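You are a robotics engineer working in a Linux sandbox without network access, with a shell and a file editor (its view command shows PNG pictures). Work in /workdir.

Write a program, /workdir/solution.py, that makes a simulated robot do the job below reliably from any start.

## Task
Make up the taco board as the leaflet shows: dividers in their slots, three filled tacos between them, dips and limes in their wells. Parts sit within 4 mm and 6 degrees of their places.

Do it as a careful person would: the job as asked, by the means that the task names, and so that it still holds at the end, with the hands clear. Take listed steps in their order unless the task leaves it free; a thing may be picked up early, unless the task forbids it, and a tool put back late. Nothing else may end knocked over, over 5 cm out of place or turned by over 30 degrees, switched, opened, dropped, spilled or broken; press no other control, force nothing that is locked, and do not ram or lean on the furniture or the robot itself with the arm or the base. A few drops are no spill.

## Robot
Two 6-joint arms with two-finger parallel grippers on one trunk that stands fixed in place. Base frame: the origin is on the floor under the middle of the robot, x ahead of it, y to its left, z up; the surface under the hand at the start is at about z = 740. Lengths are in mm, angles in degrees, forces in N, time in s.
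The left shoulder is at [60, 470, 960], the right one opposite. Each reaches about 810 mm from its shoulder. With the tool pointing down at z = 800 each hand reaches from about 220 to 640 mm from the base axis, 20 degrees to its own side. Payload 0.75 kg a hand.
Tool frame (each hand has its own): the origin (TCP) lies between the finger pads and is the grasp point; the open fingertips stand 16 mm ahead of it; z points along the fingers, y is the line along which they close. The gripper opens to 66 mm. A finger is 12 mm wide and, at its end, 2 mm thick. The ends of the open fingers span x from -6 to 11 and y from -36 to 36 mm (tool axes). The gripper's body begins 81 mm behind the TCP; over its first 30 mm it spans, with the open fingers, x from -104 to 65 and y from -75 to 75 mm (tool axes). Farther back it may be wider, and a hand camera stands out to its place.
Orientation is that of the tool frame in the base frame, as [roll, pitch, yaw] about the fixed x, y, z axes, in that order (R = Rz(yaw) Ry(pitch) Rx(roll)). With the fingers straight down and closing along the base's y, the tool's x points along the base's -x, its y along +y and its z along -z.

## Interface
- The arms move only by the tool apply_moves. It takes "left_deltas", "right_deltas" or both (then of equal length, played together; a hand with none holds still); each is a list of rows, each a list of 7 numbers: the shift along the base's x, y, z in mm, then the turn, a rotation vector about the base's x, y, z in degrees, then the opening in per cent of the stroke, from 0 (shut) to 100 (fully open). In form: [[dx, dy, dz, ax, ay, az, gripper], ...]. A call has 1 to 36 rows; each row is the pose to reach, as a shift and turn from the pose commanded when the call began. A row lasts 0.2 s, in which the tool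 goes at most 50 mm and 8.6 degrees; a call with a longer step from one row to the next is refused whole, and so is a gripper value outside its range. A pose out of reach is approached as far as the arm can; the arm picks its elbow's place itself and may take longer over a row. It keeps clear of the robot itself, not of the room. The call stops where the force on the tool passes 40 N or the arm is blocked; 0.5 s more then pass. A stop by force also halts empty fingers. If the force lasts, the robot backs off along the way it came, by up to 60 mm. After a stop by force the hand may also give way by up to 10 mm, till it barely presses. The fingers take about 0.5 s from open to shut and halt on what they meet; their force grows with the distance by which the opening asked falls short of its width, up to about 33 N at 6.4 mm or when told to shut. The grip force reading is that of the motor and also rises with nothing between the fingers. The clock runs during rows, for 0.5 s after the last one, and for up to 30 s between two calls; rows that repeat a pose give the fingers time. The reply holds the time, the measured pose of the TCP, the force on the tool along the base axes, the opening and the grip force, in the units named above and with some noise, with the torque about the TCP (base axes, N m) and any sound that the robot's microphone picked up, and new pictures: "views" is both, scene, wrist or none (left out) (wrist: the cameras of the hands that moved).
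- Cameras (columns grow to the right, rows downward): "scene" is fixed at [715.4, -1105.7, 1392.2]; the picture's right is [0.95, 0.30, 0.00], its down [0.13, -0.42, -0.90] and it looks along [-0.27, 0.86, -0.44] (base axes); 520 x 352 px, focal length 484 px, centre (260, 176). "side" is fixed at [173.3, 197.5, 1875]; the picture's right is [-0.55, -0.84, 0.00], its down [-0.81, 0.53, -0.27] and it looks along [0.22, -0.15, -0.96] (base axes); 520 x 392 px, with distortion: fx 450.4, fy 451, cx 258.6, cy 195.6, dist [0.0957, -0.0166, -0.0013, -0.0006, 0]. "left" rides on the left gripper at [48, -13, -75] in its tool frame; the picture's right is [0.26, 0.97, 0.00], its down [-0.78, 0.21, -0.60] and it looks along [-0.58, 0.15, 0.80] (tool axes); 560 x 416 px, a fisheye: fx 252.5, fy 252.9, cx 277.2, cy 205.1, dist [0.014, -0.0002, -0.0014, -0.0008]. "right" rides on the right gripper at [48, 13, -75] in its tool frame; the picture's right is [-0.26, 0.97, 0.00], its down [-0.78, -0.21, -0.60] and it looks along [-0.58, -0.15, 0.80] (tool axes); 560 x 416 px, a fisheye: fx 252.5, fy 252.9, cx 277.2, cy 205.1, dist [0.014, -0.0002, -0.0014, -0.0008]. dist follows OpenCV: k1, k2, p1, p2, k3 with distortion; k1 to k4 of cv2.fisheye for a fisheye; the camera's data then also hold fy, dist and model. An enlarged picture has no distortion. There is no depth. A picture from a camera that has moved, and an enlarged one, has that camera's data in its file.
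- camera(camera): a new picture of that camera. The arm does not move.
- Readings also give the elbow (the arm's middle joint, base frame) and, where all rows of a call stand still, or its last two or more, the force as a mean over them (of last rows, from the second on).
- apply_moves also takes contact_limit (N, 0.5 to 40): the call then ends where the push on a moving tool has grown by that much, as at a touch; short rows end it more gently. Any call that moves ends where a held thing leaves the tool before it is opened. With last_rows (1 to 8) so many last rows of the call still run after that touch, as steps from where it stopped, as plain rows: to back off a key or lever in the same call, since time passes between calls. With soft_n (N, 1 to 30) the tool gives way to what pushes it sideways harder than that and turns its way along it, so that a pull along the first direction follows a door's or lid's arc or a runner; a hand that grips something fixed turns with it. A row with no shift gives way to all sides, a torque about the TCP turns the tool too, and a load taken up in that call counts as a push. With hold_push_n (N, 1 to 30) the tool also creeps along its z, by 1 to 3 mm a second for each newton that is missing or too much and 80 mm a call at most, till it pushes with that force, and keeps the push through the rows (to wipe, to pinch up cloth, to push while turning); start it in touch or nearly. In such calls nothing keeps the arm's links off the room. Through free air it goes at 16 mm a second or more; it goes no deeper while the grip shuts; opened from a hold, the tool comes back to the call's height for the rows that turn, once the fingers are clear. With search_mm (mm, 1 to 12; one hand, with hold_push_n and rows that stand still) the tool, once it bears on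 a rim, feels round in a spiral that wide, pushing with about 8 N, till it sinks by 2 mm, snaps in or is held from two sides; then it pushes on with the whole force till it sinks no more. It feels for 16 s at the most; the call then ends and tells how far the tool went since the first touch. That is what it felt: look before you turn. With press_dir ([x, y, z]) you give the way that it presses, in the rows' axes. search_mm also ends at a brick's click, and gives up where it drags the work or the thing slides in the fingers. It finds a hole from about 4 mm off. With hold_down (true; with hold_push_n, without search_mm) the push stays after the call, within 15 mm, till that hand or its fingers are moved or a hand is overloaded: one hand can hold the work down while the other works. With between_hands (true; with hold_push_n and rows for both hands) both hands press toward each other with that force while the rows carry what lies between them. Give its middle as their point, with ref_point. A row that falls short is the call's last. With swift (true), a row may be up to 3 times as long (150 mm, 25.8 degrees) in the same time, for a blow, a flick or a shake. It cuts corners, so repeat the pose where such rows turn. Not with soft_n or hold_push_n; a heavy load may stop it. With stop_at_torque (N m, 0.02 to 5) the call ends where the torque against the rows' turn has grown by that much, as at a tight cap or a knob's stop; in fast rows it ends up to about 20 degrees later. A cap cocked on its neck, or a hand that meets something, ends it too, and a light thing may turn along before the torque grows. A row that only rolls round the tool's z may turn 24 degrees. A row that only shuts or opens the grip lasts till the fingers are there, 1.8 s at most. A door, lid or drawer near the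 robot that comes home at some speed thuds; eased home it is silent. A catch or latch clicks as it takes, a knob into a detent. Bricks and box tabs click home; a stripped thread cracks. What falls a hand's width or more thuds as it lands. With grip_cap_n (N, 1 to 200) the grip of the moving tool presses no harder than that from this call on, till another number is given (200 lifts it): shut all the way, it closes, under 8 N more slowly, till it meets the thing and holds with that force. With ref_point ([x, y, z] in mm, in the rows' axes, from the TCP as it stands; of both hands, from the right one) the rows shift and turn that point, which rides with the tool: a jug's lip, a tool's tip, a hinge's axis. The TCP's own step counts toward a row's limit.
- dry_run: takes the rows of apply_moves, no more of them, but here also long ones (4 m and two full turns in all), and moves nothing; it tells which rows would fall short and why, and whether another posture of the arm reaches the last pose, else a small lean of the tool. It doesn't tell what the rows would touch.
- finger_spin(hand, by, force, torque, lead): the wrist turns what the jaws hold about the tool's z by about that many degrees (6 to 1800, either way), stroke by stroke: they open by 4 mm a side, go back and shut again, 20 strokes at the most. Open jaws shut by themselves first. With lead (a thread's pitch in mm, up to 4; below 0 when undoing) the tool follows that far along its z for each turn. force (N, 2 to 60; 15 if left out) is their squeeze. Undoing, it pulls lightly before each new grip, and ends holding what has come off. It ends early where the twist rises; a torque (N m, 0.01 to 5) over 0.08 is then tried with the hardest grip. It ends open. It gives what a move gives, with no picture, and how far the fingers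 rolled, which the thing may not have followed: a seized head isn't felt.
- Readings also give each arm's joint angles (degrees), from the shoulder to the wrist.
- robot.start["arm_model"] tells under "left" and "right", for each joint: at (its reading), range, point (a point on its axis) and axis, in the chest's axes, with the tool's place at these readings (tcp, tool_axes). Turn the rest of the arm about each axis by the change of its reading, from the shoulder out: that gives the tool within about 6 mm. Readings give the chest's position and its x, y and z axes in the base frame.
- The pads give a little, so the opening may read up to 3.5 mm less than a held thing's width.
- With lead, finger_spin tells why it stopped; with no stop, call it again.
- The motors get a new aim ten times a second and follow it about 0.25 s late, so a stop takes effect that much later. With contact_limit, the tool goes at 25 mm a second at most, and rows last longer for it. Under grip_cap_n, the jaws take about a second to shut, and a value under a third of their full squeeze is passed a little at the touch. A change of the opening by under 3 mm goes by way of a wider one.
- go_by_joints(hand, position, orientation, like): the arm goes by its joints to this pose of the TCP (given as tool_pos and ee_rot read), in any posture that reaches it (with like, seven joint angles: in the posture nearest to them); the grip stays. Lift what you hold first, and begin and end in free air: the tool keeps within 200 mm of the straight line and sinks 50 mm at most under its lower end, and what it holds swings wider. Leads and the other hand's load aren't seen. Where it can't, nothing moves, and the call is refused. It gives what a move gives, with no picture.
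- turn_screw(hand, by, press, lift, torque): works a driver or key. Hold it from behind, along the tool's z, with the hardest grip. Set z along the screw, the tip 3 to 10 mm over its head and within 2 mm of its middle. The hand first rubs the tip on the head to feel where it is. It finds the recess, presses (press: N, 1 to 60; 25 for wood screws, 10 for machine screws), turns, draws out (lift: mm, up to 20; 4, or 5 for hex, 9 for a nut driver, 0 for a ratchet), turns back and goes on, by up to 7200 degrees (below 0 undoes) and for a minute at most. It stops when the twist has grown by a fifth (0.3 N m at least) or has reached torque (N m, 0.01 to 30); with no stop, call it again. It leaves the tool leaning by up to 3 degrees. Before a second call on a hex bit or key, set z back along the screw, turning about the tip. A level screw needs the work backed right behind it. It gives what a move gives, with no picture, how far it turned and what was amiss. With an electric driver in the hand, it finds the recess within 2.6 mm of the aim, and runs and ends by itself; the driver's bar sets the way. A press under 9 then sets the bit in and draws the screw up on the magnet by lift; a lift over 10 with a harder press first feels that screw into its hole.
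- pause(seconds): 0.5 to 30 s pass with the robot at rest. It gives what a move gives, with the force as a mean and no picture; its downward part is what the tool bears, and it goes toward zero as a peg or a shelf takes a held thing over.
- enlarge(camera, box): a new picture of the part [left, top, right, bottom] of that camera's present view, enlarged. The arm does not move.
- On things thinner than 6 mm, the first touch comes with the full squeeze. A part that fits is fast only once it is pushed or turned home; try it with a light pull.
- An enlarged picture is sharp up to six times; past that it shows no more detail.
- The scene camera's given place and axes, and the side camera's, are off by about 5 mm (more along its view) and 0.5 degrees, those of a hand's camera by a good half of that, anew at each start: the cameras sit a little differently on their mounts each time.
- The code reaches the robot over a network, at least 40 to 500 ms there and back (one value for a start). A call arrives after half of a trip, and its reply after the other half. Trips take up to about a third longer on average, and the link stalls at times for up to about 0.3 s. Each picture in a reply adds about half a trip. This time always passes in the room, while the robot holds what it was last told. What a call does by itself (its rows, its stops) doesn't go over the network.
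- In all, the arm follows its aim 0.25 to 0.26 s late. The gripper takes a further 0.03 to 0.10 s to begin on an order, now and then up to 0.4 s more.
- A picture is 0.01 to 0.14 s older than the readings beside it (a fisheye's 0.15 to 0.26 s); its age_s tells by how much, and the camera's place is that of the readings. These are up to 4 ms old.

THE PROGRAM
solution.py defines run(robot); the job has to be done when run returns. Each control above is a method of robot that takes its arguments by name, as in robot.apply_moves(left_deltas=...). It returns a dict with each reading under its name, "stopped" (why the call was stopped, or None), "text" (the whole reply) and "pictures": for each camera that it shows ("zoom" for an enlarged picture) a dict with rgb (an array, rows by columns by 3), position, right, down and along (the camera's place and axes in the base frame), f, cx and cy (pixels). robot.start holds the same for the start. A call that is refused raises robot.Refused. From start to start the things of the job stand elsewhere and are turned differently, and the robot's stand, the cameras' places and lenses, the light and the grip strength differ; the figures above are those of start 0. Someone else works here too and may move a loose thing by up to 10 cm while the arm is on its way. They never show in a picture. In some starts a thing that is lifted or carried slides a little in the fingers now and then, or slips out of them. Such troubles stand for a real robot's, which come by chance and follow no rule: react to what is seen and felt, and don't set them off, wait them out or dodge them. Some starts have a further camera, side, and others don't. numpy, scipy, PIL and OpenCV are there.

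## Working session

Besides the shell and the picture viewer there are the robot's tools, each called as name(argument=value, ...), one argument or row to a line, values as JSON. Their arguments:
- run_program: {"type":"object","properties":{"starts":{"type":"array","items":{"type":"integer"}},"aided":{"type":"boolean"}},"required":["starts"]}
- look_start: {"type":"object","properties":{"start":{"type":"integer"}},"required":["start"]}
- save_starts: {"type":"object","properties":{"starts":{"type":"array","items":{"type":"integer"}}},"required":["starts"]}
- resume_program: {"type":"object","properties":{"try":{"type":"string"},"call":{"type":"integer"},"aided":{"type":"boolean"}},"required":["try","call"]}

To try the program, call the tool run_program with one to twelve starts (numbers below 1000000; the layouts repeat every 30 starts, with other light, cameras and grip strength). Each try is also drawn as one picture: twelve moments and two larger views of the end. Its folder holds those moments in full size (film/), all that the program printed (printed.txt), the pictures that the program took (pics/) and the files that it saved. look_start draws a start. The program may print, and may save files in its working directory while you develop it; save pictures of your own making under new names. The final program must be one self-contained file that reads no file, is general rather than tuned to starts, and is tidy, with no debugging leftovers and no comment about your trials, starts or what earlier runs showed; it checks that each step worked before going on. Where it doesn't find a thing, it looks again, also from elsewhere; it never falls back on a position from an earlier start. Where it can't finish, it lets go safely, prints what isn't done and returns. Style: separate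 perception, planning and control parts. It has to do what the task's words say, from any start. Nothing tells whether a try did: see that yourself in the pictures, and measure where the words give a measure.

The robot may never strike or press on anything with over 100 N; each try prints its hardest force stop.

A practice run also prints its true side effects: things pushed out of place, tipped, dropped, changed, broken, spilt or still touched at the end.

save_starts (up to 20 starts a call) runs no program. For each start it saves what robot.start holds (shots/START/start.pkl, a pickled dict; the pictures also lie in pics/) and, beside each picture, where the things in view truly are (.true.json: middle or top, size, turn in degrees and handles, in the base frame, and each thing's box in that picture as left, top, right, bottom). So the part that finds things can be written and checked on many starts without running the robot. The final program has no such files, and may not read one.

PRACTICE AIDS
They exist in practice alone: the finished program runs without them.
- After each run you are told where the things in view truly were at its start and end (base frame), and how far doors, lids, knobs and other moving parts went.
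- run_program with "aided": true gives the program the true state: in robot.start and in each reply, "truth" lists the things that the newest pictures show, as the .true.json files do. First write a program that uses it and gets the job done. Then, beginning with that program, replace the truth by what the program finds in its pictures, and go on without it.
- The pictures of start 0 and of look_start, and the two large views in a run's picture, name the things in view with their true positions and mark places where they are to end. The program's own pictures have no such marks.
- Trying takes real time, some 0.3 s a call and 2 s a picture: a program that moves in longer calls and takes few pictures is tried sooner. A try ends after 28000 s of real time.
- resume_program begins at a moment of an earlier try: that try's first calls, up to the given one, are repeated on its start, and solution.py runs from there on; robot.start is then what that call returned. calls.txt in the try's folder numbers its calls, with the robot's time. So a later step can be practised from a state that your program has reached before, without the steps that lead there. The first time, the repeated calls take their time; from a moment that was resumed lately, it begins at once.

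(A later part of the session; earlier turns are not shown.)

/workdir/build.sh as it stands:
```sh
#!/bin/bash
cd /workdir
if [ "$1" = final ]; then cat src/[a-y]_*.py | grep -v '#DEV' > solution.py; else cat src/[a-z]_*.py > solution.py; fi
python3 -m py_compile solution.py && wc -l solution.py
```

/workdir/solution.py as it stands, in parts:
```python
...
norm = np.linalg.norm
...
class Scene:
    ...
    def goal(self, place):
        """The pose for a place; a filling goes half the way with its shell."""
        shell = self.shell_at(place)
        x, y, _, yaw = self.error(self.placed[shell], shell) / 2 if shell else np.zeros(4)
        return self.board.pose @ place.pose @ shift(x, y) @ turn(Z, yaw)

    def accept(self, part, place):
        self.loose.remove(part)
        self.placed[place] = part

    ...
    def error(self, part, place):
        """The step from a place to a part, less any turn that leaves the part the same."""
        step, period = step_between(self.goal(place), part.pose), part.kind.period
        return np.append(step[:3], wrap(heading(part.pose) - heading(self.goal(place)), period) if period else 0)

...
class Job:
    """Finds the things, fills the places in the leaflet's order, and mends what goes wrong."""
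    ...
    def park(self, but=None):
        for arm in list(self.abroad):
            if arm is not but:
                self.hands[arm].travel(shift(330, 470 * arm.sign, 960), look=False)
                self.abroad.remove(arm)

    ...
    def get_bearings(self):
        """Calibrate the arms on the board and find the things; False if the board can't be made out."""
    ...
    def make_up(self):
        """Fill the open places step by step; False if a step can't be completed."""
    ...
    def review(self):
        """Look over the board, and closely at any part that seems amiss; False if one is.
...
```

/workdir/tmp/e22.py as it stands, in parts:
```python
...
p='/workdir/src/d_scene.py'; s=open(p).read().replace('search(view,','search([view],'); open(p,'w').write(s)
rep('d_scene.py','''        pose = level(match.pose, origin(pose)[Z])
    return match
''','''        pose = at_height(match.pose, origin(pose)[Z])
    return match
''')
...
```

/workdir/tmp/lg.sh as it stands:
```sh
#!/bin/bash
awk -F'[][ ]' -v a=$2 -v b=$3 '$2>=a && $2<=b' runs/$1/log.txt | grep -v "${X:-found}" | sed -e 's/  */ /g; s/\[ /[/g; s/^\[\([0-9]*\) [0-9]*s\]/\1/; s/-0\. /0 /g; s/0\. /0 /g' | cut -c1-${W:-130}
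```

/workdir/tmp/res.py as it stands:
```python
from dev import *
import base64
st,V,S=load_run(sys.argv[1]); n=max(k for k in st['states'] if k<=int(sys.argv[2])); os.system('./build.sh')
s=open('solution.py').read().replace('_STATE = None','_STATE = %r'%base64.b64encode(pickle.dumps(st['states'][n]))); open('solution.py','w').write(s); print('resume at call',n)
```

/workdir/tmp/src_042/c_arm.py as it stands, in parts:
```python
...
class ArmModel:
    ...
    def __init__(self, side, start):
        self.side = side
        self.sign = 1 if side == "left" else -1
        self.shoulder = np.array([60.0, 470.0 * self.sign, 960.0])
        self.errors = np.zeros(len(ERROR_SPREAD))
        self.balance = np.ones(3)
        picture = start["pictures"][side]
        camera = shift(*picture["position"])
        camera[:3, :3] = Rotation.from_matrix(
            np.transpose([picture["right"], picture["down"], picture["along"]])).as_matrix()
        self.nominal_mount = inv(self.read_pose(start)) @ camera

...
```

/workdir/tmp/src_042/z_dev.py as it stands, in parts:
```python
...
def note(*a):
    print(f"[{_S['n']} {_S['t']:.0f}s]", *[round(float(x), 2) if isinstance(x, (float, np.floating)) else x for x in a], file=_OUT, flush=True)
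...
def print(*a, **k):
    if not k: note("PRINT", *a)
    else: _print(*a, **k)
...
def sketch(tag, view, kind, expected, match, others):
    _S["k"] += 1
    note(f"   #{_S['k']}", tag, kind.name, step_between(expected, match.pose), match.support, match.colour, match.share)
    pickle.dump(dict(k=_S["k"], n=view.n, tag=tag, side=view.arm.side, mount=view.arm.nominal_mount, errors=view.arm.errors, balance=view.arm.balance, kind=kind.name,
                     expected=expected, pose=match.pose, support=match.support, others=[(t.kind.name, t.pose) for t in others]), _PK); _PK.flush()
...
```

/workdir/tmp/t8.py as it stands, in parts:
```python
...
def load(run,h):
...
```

View /workdir/runs/042_start336/film.png

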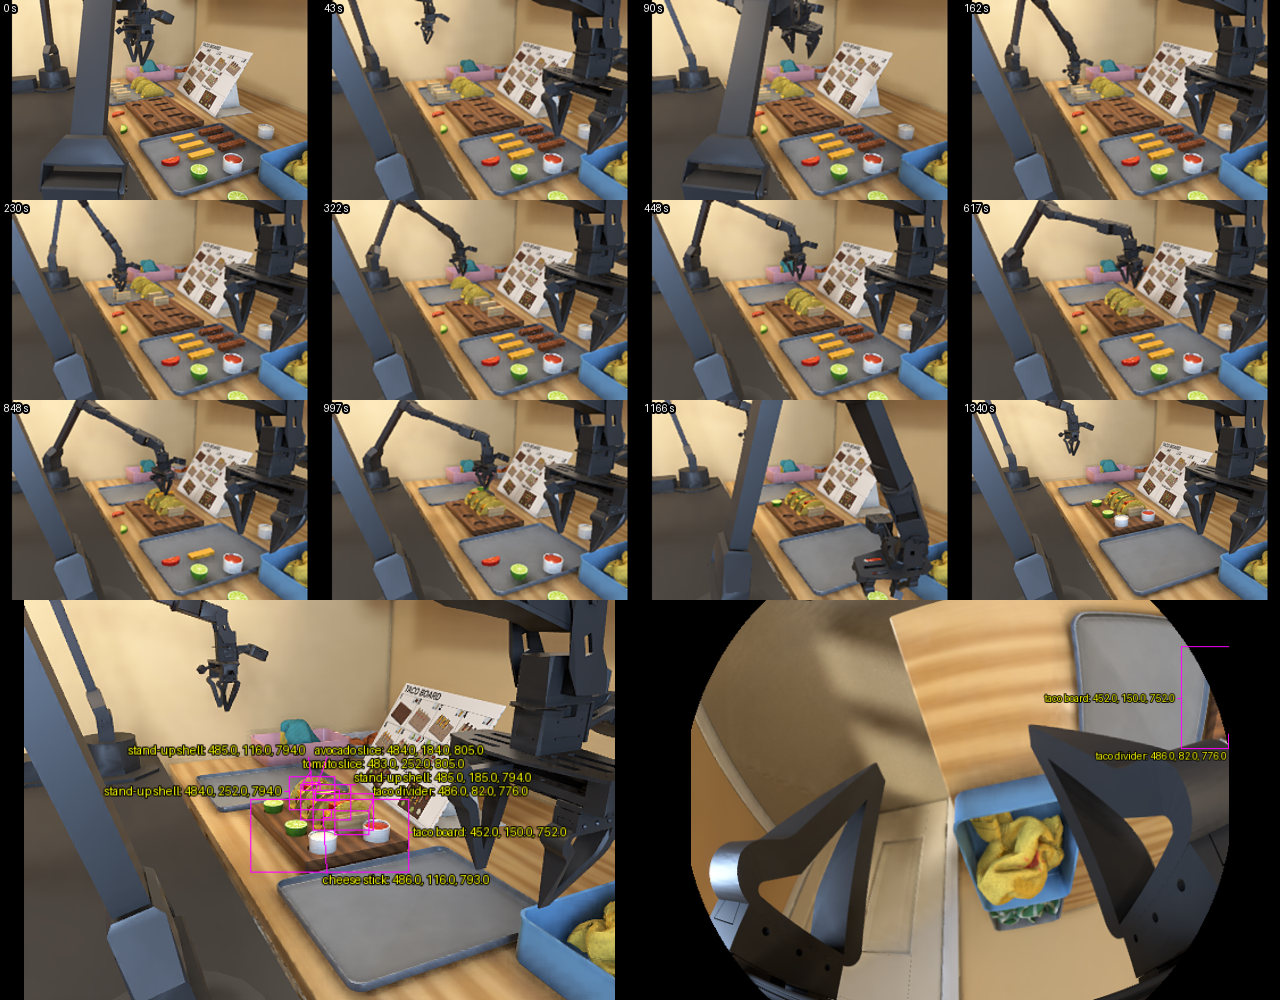

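```bash
cd /workdir; export OMP_NUM_THREADS=1; cat > tmp/t62.py <<'E'
import numpy as np,cv2,glob,json
D={
600:"452 94 -89;483 163 -89;481 231 -88;484 95 -89;487 27 -88;482 194 92;481 196 92;482 195 -88;486 60 -89;484 129 -88;484 60 -90;484 129 -88;484 130 -89;485 61 -89;484 130 -88;485 61 92",
601:"388 161 -91;420 92 -91;422 159 89;422 228 -91;423 296 -91;422 127 90;425 262 -94;424 262 -91;423 263 -93;424 262 -93;420 127 -91;421 194 88;421 195 -91;421 194 -91;421 196 -91;421 126 -91",
602:"536 105 -91;569 104 89;568 36 89;572 240 -91;570 172 -91;572 207 -91;568 138 90;569 73 93;571 207 -91;569 137 -91;571 208 89;568 140 -91;567 139 -91;569 71 -91;567 70 -92;572 207 91",
603:"413 101 -84;439 172 96;446 104 -84;432 239 95;452 36 -84;436 206 -84;448 70 -83;449 71 -83;449 71 -85;442 138 -84;442 138 -84;442 140 -85;442 139 -84;449 71 -84;436 207 96;436 206 -84",
604:"507 212 -90;540 143 -90;540 211 -90;539 279 -90;539 347 -90;540 180 -89;542 179 -89;541 315 -90;539 315 -91;540 246 -90;540 246 90;540 179 -90;539 247 -89;540 314 -89;541 313 -90;540 245 -88",
605:"506 59 -89;535 195 -88;539 59 91;536 127 -89;541 -9 91;537 161 -88;540 26 -89;539 23 -86;536 162 -89;540 26 -89;538 92 -88;539 93 91;539 94 -88;539 93 -88;536 162 91;535 162 88",
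606:"452 149 -89;484 217 -90;484 285 -89;485 150 -89;486 81 -89;485 184 -89;485 115 -89;485 251 -89;483 251 -89;484 251 -89;485 184 -89;486 183 -90;484 184 -90;485 115 -89;482 250 -89;484 115 -89",
607:"400 41 -92;431 -28 88;432 40 -92;436 175 -92;434 108 -92;432 6 89;435 142 -92;433 75 -93;433 6 -92;435 143 88;431 6 90;432 6 -92;434 75 -92;434 75 -91;433 76 -91;437 141 -92",
608:"410 5 -89;441 141 91;442 73 -89;443 -62 -89;443 6 91;440 108 -89;441 41 -89;444 40 -90;441 108 -89;443 41 -89;446 -27 -93;441 108 94;442 41 -90;444 -28 -92;441 107 91;444 -29 -89",
609:"515 43 -93;547 41 -93;544 -27 87;551 109 -93;554 177 -93;554 143 -93;548 6 -93;545 7 -93;547 7 -92;549 76 -93;550 77 88;551 75 88;549 76 -93;548 8 88;552 144 86;554 141 87"}
ims=[]
for s,t in D.items():
    A=np.array([list(map(float,r.split())) for r in t.split(';')]); b=A[0]; a=np.radians(b[2]+90); R=np.array([[np.cos(a),-np.sin(a)],[np.sin(a),np.cos(a)]])
    P=(A[1:,:2]-b[:2])@R; e=[min(np.hypot(p[0]-33,p[1]-y) for y in ((136,68,0,-68) if i<4 else (102,34,-34))) for i,p in enumerate(P)]
    w=(A[1:,2]-b[2]+90)%180-90
    print(s,'max mm %.1f'%max(e),'max deg',abs(w).max())
    best=None
    for f in sorted(glob.glob(f'runs/042_start{s}/pics/*.json'))[-5:]:
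        if 'true' in f: continue
        j=json.load(open(f)); c=np.array(j['position']); M=np.array([j['right'],j['down'],j['along']]); sc=-np.hypot(*(c[:2]-b[:2]-[33,34]))+0.8*c[2]
        if best is None or sc>best[0]: best=(sc,f,j,c,M)
    _,f,j,c,M=best
    u,v=np.meshgrid(np.arange(175,-175,-.7),np.arange(125,-125,-.7)); W=np.stack([v,u],-1)@R.T+b[:2]; L=(np.dstack([W,np.full(u.shape,780.)])-c)@M.T
    r=np.hypot(L[...,0],L[...,1]); th=np.arctan2(r,L[...,2]); k=j['dist']; d=th*(1+k[0]*th**2+k[1]*th**4)
    im=cv2.remap(cv2.imread(f[:-4]+'png'),(j['f']*d*L[...,0]/r+j['cx']).astype('f'),(j['f']*d*L[...,1]/r+j['cy']).astype('f'),cv2.INTER_CUBIC)
    cv2.putText(im,str(s),(3,16),0,.6,(255,255,255),2); ims.append(im)
ims+=[ims[0]*0]*2
cv2.imwrite('tmp/ends042.png',np.vstack([np.hstack(ims[i:i+3]) for i in (0,3,6,9)]))
E
python3 tmp/t62.py
```

```text
600 max mm 2.8 max deg 1.0
601 max mm 2.3 max deg 3.0
602 max mm 2.7 max deg 4.0
603 max mm 1.8 max deg 1.0
604 max mm 2.2 max deg 2.0
605 max mm 2.6 max deg 3.0
606 max mm 2.0 max deg 1.0
607 max mm 2.5 max deg 2.0
608 max mm 2.8 max deg 4.0
609 max mm 2.3 max deg 1.0
```

View /workdir/tmp/ends042.png

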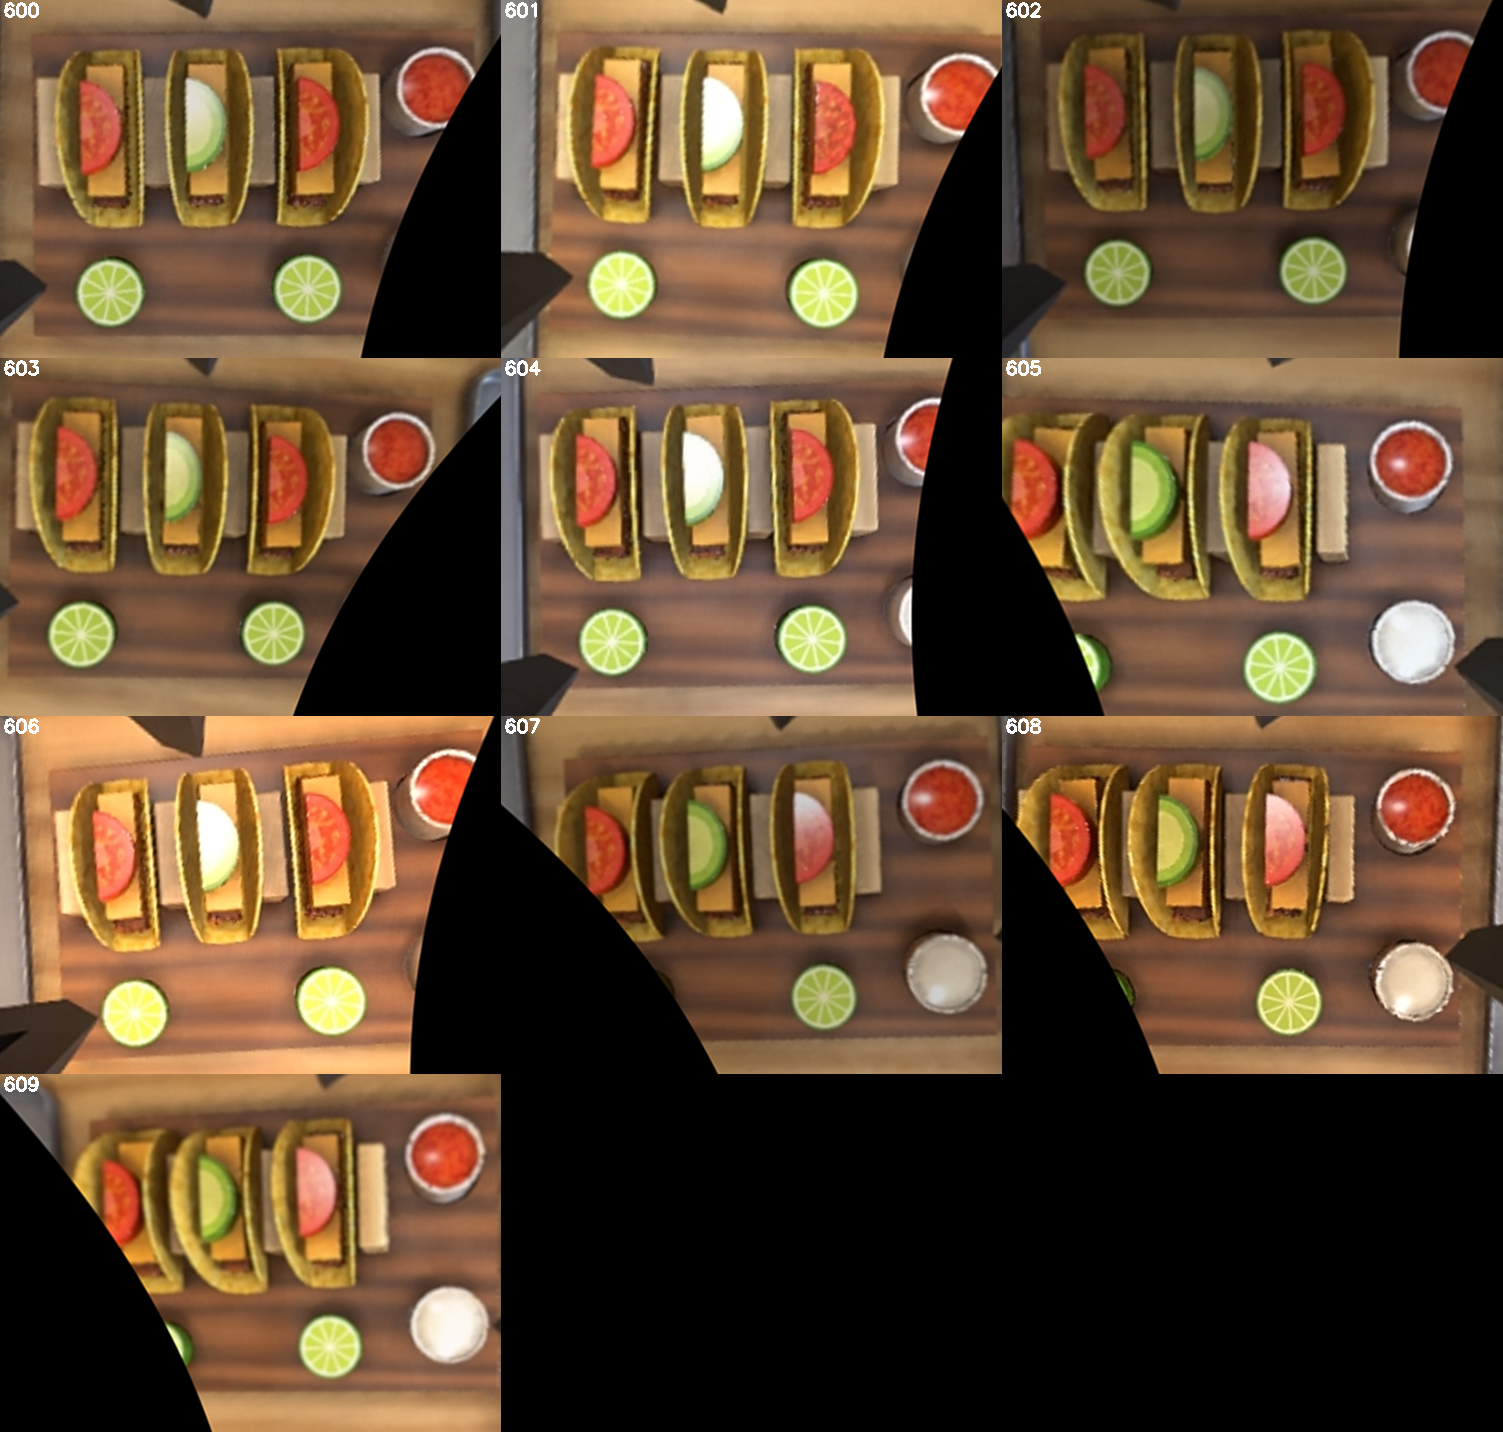

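```bash
cd /workdir; python3 - <<'E'
import re
s=open('tmp/t62.py').read()
s=s.replace("sc=-np.hypot(*(c[:2]-b[:2]-[33,34]))+0.8*c[2]","Q=np.c_[np.array([[-75,-135],[-85,115]])@R.T+b[:2],[780,780]]-c; Lq=Q@M.T; sc=-max(np.abs(Lq[:,0]/Lq[:,2]).max()/1.3,np.abs(Lq[:,1]/Lq[:,2]).max())").replace("    print(s,","    0 and print(s,").replace("ends042","ends042b").replace("-.7)","-.9)")
exec(s)
E
cat src/z_dev.py | sed -n 35,70p; sed -n '/^class Drive/,/def follow/p' src/f_control.py
```

```text
    finally: note("end; wall", time.time() - t0, "cpu", time.process_time()); _PK.flush()

_KINDS = {k.name: k for k in list(globals().values()) if isinstance(k, Kind) and k is not TRAY_RIM}
def save_state(job):
    sc = job.scene; T = lambda ts: [(t.kind.name, t.pose, t.failures) for t in ts]
    pickle.dump(dict(tag="state", n=_S["n"], k0=_S["k"], arms={a.side: (a.errors, a.balance, a.nominal_mount, {k: getattr(job.hands[a].drive, k) for k in ("order", "sense", "learnt", "doubt", "grip")}) for a in job.arms},
        board=sc.board.pose, home=sc.board_home, bare=sc.bare, furniture=T(sc.furniture), loose=T(sc.loose), placed={sc.places.index(p): t.pose for p, t in sc.placed.items()}, abroad=[a.side for a in job.abroad]), _PK)
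_STATE = None
_bearings0 = Job.get_bearings
def _bearings(job):
    if _STATE is None: return _bearings0(job)
    import base64; s = pickle.loads(base64.b64decode(_STATE)); sc = job.scene; T = lambda ts: [Thing(_KINDS[n], p, f) for n, p, f in ts]
    for a in job.arms:
        a.errors, a.balance, a.nominal_mount, d = s["arms"][a.side]; job.hands[a].drive.__dict__.update(d)
    sc.set_board(s["home"]); sc.board.pose, sc.bare, sc.furniture, sc.loose = s["board"], s["bare"], T(s["furniture"]), T(s["loose"])
    sc.placed = {sc.places[i]: Thing(sc.places[i].kind, p) for i, p in s["placed"].items()}; job.abroad = [a for a in job.arms if a.side in s["abroad"]]; _S["n"], _S["k"] = s["n"], s["k0"]
    return True
Job.get_bearings = _bearings
_arm0 = ArmModel.__init__
def _arm(self, side, start):
    if _STATE is not None: start = dict(start, pictures={side: dict(position=[0, 0, 0], right=[1, 0, 0], down=[0, 1, 0], along=[0, 0, 1])})
    _arm0(self, side, start)
ArmModel.__init__ = _arm

_STEPS = range(6);
Scene.due = lambda self: next(filter(None, ([p for p in self.steps[i] if p not in self.placed] for i in _STEPS)), [])
_DROP = {}; _rng = np.random.default_rng()
_send0, _carry0 = Drive._send, Hand.carry
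def _carry(self, goal):
    self.drive._drop = _rng.random() < _DROP.get(self.load.kind.name, 0)
    _carry0(self, goal)
def _send(self, aims, look=False, **o):
    if not getattr(self, "_drop", False): return _send0(self, aims, look, **o)
    self._drop = False; k = int(_rng.uniform(0.4, 0.85) * len(aims)); aims = [np.append(a[:6], self.opening + 9 if i >= k else a[6]) for i, a in enumerate(aims[:k + 4])]
    _send0(self, aims); self.lost_hold = True; note("  DROPPED", origin(self.pose))
Drive._send, Hand.carry = _send, _carry
class Drive:
    """Moves one arm along paths of true hand poses, making up for sag and joint friction.

    A joint stands still until its order lies beyond a certain play, so each order leads
    its joint by that play.  A Kalman filter learns from the readings what is left over:
    the offset of the robot's commanded pose, more sag, more play, and the load's weight.
    """

    ROW_SHIFT, ROW_TURN, MOST_ROWS = 48.0, 8.3, 36
    OFFSET, SAG, PLAY, LOAD = slice(0, 6), slice(6, 12), slice(12, 18), slice(18, 19)
    SOFTNESS = np.degrees([1, 1, 1, 4, 4, 4]) / 140e3
    NOISE = np.array([0.35] * 3 + [0.16] * 3)

    def __init__(self, robot, model):
        self.robot, self.model, self.side = robot, model, model.side
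        self.grip = STROKE
        self.sense, self.learnt = np.zeros(6), np.zeros(19)
        self.doubt = np.diag([1.5, 1.5, 2.0, 0.4, 0.4, 0.3] + [0.02, 0.1, 0.1, 0.05, 0.05, 0.02]
                             + [0.03, 0.08, 0.05, 0.04, 0.04, 0.04] + [0.0]) ** 2
        self._read(robot.start)
        self.order = self._order_for(self.joints) + [0, 0.31, 0.07, 0, 0, 0]

    @property
    def pose(self):
        return self.model.hand(self.joints)

    def follow(self, *legs, openings=None, look=False, free=True):
```

View /workdir/tmp/ends042b.png

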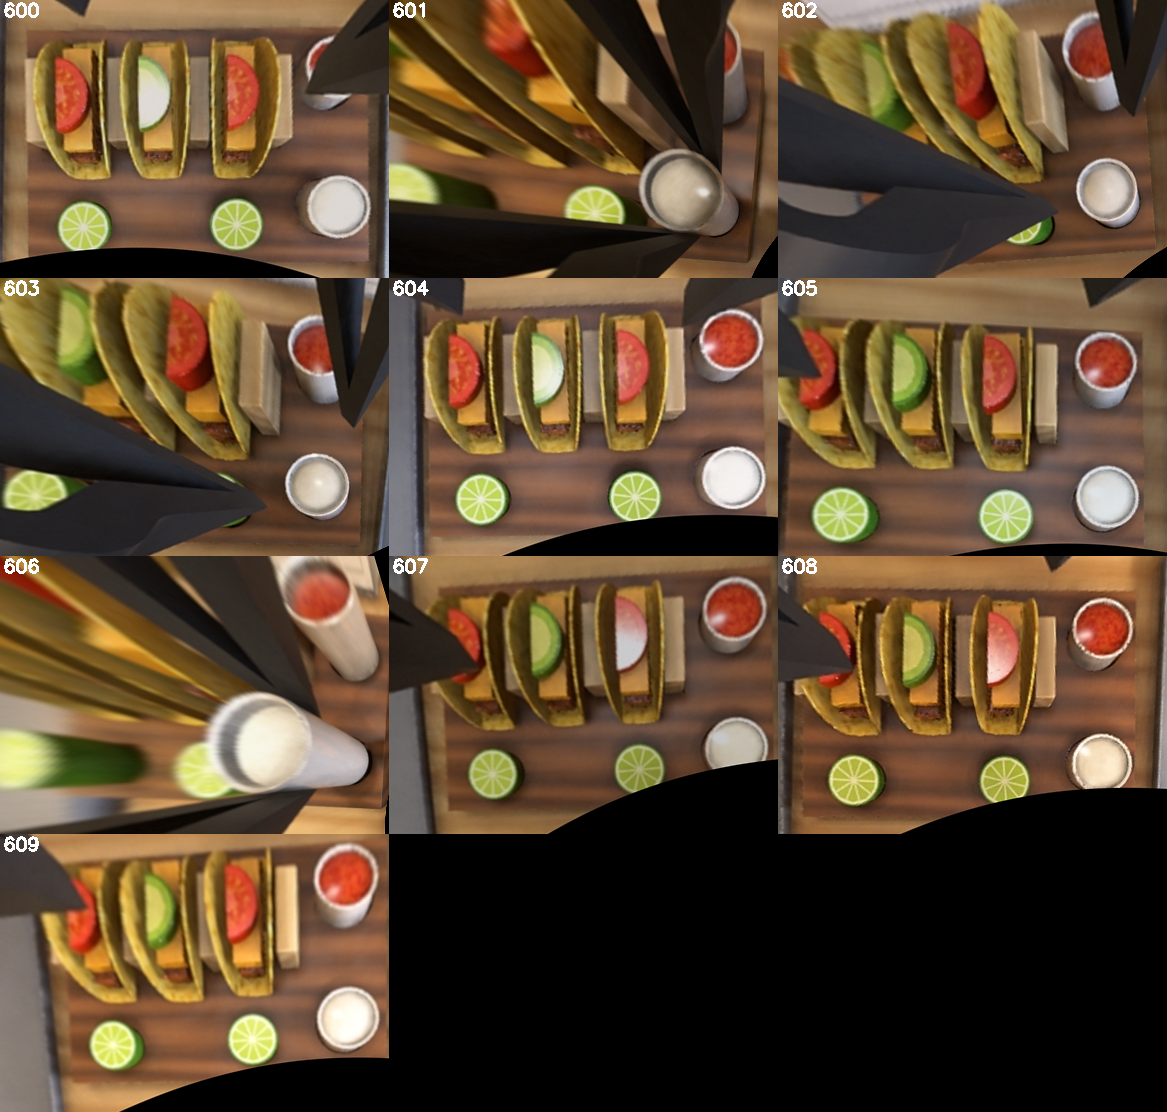

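```bash
cd /workdir; export OMP_NUM_THREADS=1; cp solution.py tmp/final_042.py; cmp solution.py runs/042_start600/solution.py; python3 - <<'E'
import cv2,glob,numpy as np
rows=[]
for s in (601,606):
    fs=sorted(glob.glob(f'runs/042_start{s}/film/*.png'))[-1:]+sorted(glob.glob(f'runs/042_start{s}/pics/*.png'))[-3::2]
    rows.append(np.hstack([cv2.resize(cv2.imread(f),(540,390)) for f in fs]))
cv2.imwrite('tmp/ends042c.png',np.vstack(rows))
E
python3 tmp/res.py '040_*336' 132; cat >> solution.py <<'E'

_STEPS = range(3)
def _xrun(job):
    job.get_bearings(); sc = job.scene
    for pl in sc.steps[0] + sc.steps[1]:
        if pl not in sc.placed:
            p = min((p for p in sc.loose if p.kind is pl.kind), key=lambda p: norm(sc.error(p, pl)[:2])); p.pose = sc.goal(pl); sc.accept(p, pl)
    job.review(); job.make_up(); job.review(); job.park()
Job.run = _xrun
E
```

```text
2494 solution.py
resume at call 132
```

View /workdir/tmp/ends042c.png

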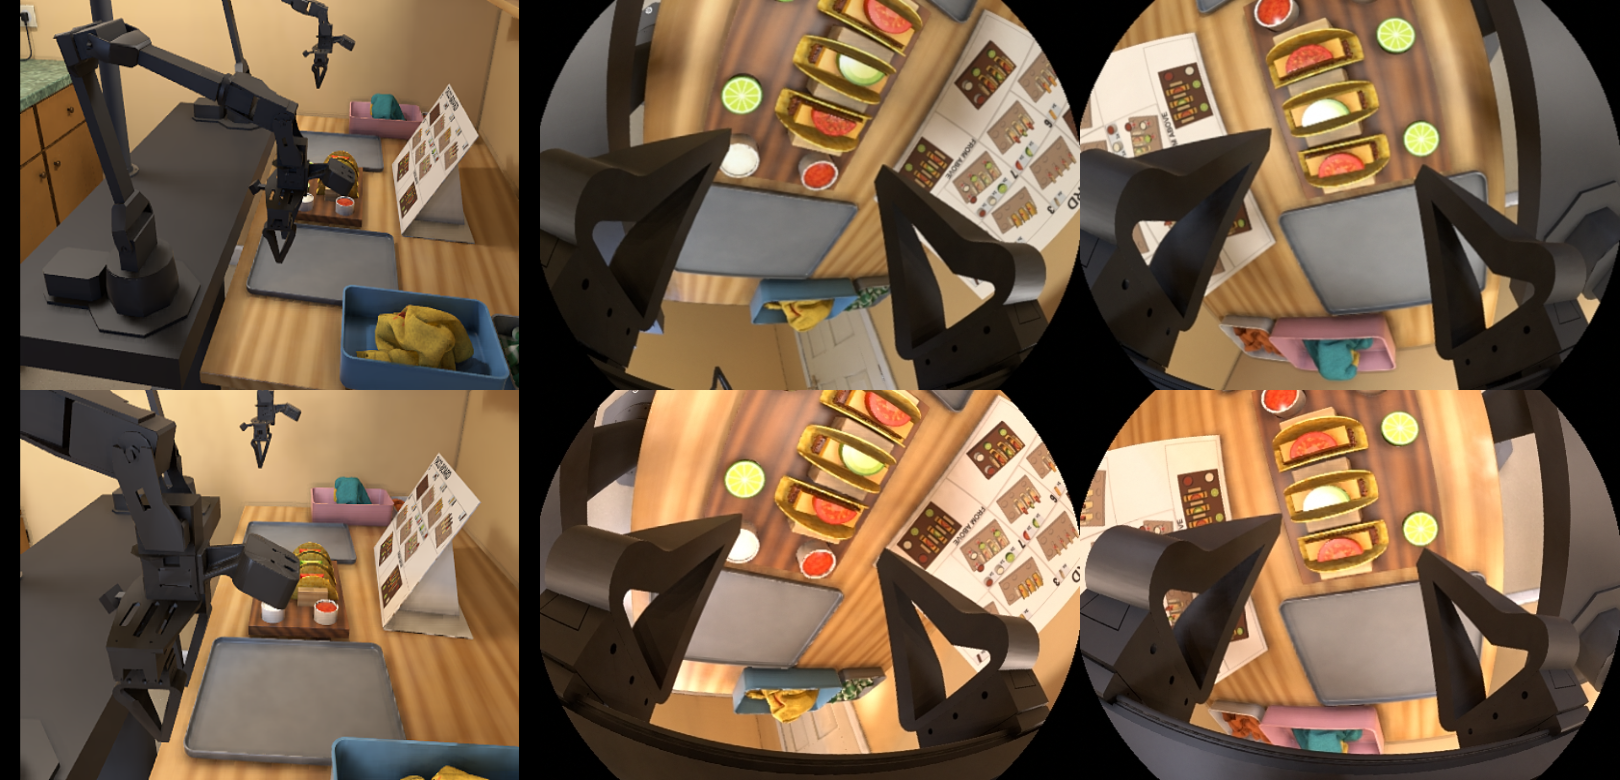

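resume_program(
  try="040_start336",
  call=132,
)

```text
start 336: the program ran to its end; ended at 837 s after 102 calls; force stops 0; side effects: none; picture: runs/043_start336/film.png
truly, at the start (base frame, mm): taco board middle [452.0, 150.0, 752.0], turned -89.0 degrees; taco divider middle [359.0, 568.0, 766.0], turned -90.0 degrees; taco divider middle [359.0, 508.0, 766.0], turned -90.0 degrees; taco divider middle [359.0, 448.0, 766.0], turned -90.0 degrees; taco divider middle [359.0, 388.0, 766.0], turned -90.0 degrees; stand-up shell middle [519.0, 563.0, 774.0], turned -90.0 degrees; taco meat portion middle [547.0, -78.0, 754.0], turned -90.0 degrees; cheese stick middle [429.0, -78.0, 750.0], turned -90.0 degrees; tomato slice middle [282.0, 231.0, 746.0], turned 107.0 degrees; stand-up shell middle [519.0, 478.0, 774.0], turned -90.0 degrees; taco meat portion middle [547.0, -134.0, 754.0], turned -90.0 degrees; cheese stick middle [429.0, -134.0, 750.0], turned -90.0 degrees; avocado slice middle [267.0, 79.0, 746.0], turned -19.0 degrees; stand-up shell middle [519.0, 393.0, 774.0], turned -90.0 degrees; taco meat portion middle [547.0, -190.0, 754.0], turned -90.0 degrees; cheese stick middle [429.0, -190.0, 750.0], turned -90.0 degrees
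truly, at the end (base frame, mm): taco board middle [452.0, 150.0, 752.0], turned -89.0 degrees; taco divider middle [485.0, 218.0, 776.0], turned -89.0 degrees; taco divider middle [484.0, 286.0, 776.0], turned -90.0 degrees; taco divider middle [485.0, 150.0, 776.0], turned -89.0 degrees; taco divider middle [486.0, 83.0, 776.0], turned -89.0 degrees; stand-up shell middle [483.0, 186.0, 794.0], turned -90.0 degrees; taco meat portion middle [484.0, 185.0, 777.0], turned 90.0 degrees; cheese stick middle [429.0, -78.0, 750.0], turned -90.0 degrees; tomato slice middle [282.0, 231.0, 746.0], turned 107.0 degrees; stand-up shell middle [482.0, 252.0, 794.0], turned -89.0 degrees; taco meat portion middle [482.0, 252.0, 777.0], turned 91.0 degrees; cheese stick middle [429.0, -134.0, 750.0], turned -90.0 degrees; avocado slice middle [267.0, 79.0, 746.0], turned -19.0 degrees; stand-up shell middle [485.0, 115.0, 794.0], turned -89.0 degrees; taco meat portion middle [484.0, 116.0, 779.0], turned -72.0 degrees; cheese stick middle [429.0, -190.0, 750.0], turned -90.0 degrees
```

```bash
cd /workdir; cp solution.py tmp/x336.py; cp tmp/final_042.py solution.py; X='settle\|tray\|board board\|fallen\|gauged\|near' W=140 tmp/lg.sh '043_*336' 0 400 | head -110
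```

```text
135 #107 locate shell [-0.1 0.2 -0.1 0 0 0 ] 0.68 0.86 1.0
135 REVIEW shell [-2.9 0.3 0.1 0.4]
135 #109 locate shell [0 -0.1 0.3 0 0 -0.1] 0.69 0.89 1.0
135 REVIEW shell [-1.5 3. 0 -0.1]
135 #111 locate shell [-2.6 2.6 0 0 0 5.9] 0.21 0.33 0.93
135 #113 locate shell [-4.4 3. 0 0 0 2.8] 0.23 0.48 0.77
136 #115 locate shell [4.6 -1.9 0 0 0 2.1] 0.19 0.32 0.94
136 roll [-2.3 -13.9 6. -28.9 0.4 -0.6] 0.53 0.2
136 PRINT Looking again: a shell is no longer in its place.
136 REVIEW shell [-2.3 -13.9 6. -0.6]
136 move shell left prod-final 0.08 0.0 [481.6 103. 770.5] [483.8 116.9 764.5] [0.7 28.9 -0.7] [0 3.9 55.9]
137 #117 locate shell [0 0 0 0 0 0.] 0.5 0.69 0.79
141 touch [0.2 -0.9 1.1] way [-1.6 -34.7 0 ] 0.0
142 pressed [0.1 -0.6 0.7]
143 dragged [0 -0.2 -0.1] 0.62
143 opened 0.5 [0 0 0.]
144 #120 locate shell [-1.2 -6.9 -0.2 0 0 -0.6] 0.68 0.63 0.93
144 RESULT shell [-2.2 -6.7 -0.5 -0.7]
144 move shell left shove-final 0.28 65.0 [482.2 110.4 764.2] [484.3 117.2 764.2] [0 0 -8.] [1.4 0 46.4]
145 #122 locate shell [-0.1 0.4 -0.6 0 0 0 ] 0.69 0.62 0.91
147 #123 locate shell [-0.1 0 -1. 0 0 0 ] 0.61 0.61 0.84
148 at grasp [-0.4 -0.5 0.4] [-0.1 0.2 -0.1]
149 gripped 48.6 [-1.6 0.4 -2.6]
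151 opened 58.7 [0.1 -0.1 1.1]
152 #125 locate shell [0.1 -0.7 -0.3 0 0 -0.3] 0.71 0.61 0.95
152 #127 locate shell [0 0 -0.3 0 0 0 ] 0.71 0.62 0.93
152 RESULT shell [0.5 -0.9 -0.9 -0.3]
153 move meat right carry 3.72 39.0 [542.8 -132.5 744. ] [449.3 15.1 764.7] [0 0 -16.] [1.7 0 5.9]
154 #131 locate meat [0.3 -0.2 0.3 0 0 0.1] 0.47 0.9 1.0
156 #132 locate meat [1.2 -0.4 0.7 0 0 1. ] 0.33 0.87 1.0
157 at grasp [1.6 -0.7 -1.4] [-0.4 0.3 -0.3]
158 gripped 24.4 [0 0.3 -2.5]
159 carried [-0.2 0.6 -3.4] 24.4
159 #133 held meat [-0.4 0 0.6 0 -0.1 0.5] 0.38 0.64 0.69
161 opened 35.4 [0.2 -0.1 -0.1]
162 #134 locate meat [-1.8 0.3 0.4 0 0 0 ] 0.44 0.71 1.0
163 move meat left carry-final 3.13 39.0 [447.7 15.3 764.7] [480.8 253.6 767.6] [180 0 8.] [0.8 0 5.4]
165 #138 locate meat [2.6 -1.5 0.3 0 0 -0.5] 0.43 0.88 1.0
167 #139 locate meat [-0.6 -1.5 0.1 0 0 0.2] 0.64 0.57 0.6
168 at grasp [0.1 -0.5 2.4] [0.2 0.1 0.1]
169 gripped 24.5 [-0.5 0.8 2.4]
171 carried [0 -0.5 0.8] 24.5
171 #140 held meat [-0.4 -0.1 0.4 0 0 -0.7] 0.53 0.83 0.75
171 #142 locate shell [0.2 0.6 0 0 0 0 ] 0.65 0.68 0.31
172 #143 held meat [0.1 0 0.1 0 0 -0.1] 0.5 0.84 0.75
172 #145 locate shell [0 -0.6 -1.5 0 0 -0.1] 0.6 0.28 0.47
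172 above [-0.2 0.1 0.8] [0.2 0 0 ] drop 42.0
173 opened 28.4 [-0.3 0 -1.1]
174 #147 locate shell [0.7 0.1 -0.7 0 0 -0.2] 0.62 0.44 1.0
174 #148 locate meat [1. 0.4 0 0 0 0.3] 0.62 0.57 1.0
174 RESULT meat [-0.9 0 -0.3 0.6]
175 move meat right carry 4.29 34.0 [541.6 -75. 744. ] [446.6 15. 764.3] [0 0 -16.] [1.7 0 5.9]
176 #151 locate meat [2.1 -1.8 0.3 0 0 0.3] 0.49 0.86 1.0
178 #152 locate meat [2.5 -0.8 0 0 0 -0.4] 0.43 0.67 0.6
180 at grasp [0.6 0.1 -0.3] [-0.4 0.2 -0.1]
181 gripped 24.6 [-2. 1. -3.3]
182 carried [-1. -0.6 -2.8] 24.6
182 #153 held meat [0.4 0.3 0.3 0 -0.2 0.3] 0.46 0.75 0.68
184 opened 35.5 [1.3 0.9 0.7]
185 #154 locate meat [0.5 0.5 0.5 0 0 -1.9] 0.41 0.69 1.0
186 move meat left carry-final 3.25 39.0 [447.8 16.3 764.3] [480 186.6 767. ] [180 0 8.] [0.8 0 5.4]
188 #158 locate meat [3.4 -1.5 -8.6 0 0 -0.4] 0.66 0.65 0.6
190 #159 locate meat [0 -1.5 -0.2 0 0 0.2] 0.67 0.59 0.6
192 at grasp [2.4 -3.5 7.9] [0.7 0.9 0.1]
193 gripped 24.4 [-5. 2.2 7.3]
195 carried [-0.2 -0.7 -0.1] 24.5
195 #160 held meat [0.9 -0.2 0.1 0 0 0.5] 0.38 0.49 0.79
195 #162 locate shell [-0.3 1. 0.1 0 0 0.3] 0.62 0.53 0.33
196 #163 held-slid meat [-1.3 -0.7 3.8 -0.1 9.6 -0.5] 0.43 0.6 0.83
196 #165 locate shell [0.5 -1.3 -0.6 0 0 -1.5] 0.58 0.27 0.51
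198 above [0 -0.3 -0.2] [-0.2 0 0.2] drop 45.5
199 opened 28.2 [0.3 0.2 0 ]
200 #167 locate shell [-0.3 -0.3 -0.5 0 0 1.1] 0.63 0.42 1.0
200 #168 locate meat [2.3 -1.8 0 0 0 0.3] 0.56 0.52 1.0
200 RESULT meat [-2.6 2.2 0 -0.2]
200 move meat left drag-final 0.06 0.0 [479.2 187.9 767.3] [481.7 185.9 767.3] [180 0 0.] [0 0 20.]
201 #170 locate meat [0.7 0.1 0 0 0 0.3] 0.58 0.48 1.0
203 #172 locate shell [0.3 -0.6 -0.9 0 0 -0.2] 0.62 0.47 1.0
204 touch [0.2 0.2 0.1] way [2.5 -1.5 0 ] -0.0
205 pressed [0.4 0.1 -0.1]
206 dragged [-1. 0.3 -0.2] -0.24
207 dragged [0.2 -0.4 0 ] -0.05
207 opened 0.2 [0 0 0.]
208 #174 locate shell [0.1 -0.1 -0.8 0 0 0 ] 0.59 0.45 1.0
208 #175 locate meat [-0.6 0.1 -0.2 0 0 0 ] 0.57 0.43 1.0
208 RESULT meat [0.3 0.1 0.2 0.2]
208 move meat left prod-final 2.47 0.0 [503.9 122.6 767.3] [482.7 122.5 767.3] [0 0 -8.] [65.4 -5.6 8.8]
209 #176 locate meat [2.2 -2.2 0 0 0 -0.6] 0.44 0.49 0.54
211 #178 locate shell [0.2 0.2 -0.2 0 0 0.7] 0.63 0.57 0.41
212 touch [-0.3 -0.4 -0.2] way [-26.7 3.4 0 ] 0.0
213 pressed [-0.8 -0.1 -2.4]
214 dragged [-0.1 0.6 -1. ] -3.39
214 opened 0.0 [0 0 0.]
215 #180 locate shell [0 0.4 -0.8 0 0 -0.2] 0.66 0.8 0.54
215 #181 locate meat [-3.8 3.7 0 0 0 -0.9] 0.59 0.56 0.32
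215 RESULT meat [-3.8 9. 0.2 -0.3]
215 move meat left drag-final 17.77 0.0 [480.6 126.9 767.5] [484.1 118.5 767.5] [0 0 -16.] [6.5 -6. 21.9]
216 #182 locate meat [-1.2 -5.6 -6. 0 0 0.3] 0.65 0.46 0.59
218 #184 locate shell [-0.9 0 -0.2 0 0 -0.4] 0.66 0.54 0.84
219 touch [2.4 -1.6 5.9] way [4. -4. 0.] -0.0
220 pressed [3.6 -2.4 5.6]
221 dragged [-0.1 0.8 0.3] 5.96
222 dragged [-0.1 0.7 0.3] 5.96
222 opened 0.2 [0 0 0.]
223 #186 locate shell [-0.1 -0.4 -0.1 0 0 -0.1] 0.64 0.52 0.78
223 #187 locate meat [2. -2.4 -0.1 0 0 -0.2] 0.47 0.22 0.98
223 RESULT meat [1.7 -2.2 0.5 0 ]
223 move meat left drag-final 0.36 0.0 [485.5 115. 767.5] [484. 117. 767.5] [0 0 0.] [0 0 20.]
224 #188 locate meat [3. -0.4 -0.1 0 0 0.1] 0.49 0.27 1.0
226 #190 locate shell [0.2 0.2 -0.2 0 0 0.1] 0.64 0.54 0.96
```

```bash
cd /workdir; X='settle\|tray\|board board\|fallen\|gauged\|near\|locate' W=120 tmp/lg.sh '043_*336' 226 400 | tail -18; cmp solution.py runs/042_start609/solution.py && echo "solution.py is the tested final build"; grep -c "#DEV\|pickle\|note(\|sketch(" solution.py; python3 -c "import solution; print(solution.run)"
```

```text
227 touch [1.6 -0.4 5. ] way [-4.5 2.5 0 ] 0.0
228 pressed [1.7 -0.4 4.9]
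229 dragged [0.2 -0.2 0.5] 5.36
229 opened 0.7 [0 0 0.]
230 RESULT meat [-2.2 -1.8 -0.3 1.3]
233 REVIEW shell [-2.8 0.1 0.1 0.3]
233 REVIEW shell [-1.6 1.3 0 -0.4]
233 REVIEW shell [-0.1 -0.2 -0.9 0.4]
233 REVIEW divider [-0.1 -0.4 0.3 0 ]
233 REVIEW divider [-0.6 0 0.1 0.3]
233 REVIEW divider [-0.7 -1. 0 -1.6]
233 REVIEW divider [-0.3 0.3 0 -0.2]
234 end; wall 458.04 cpu 15.94
solution.py is the tested final build
0
<function run at 0x7f87404ec400>
```

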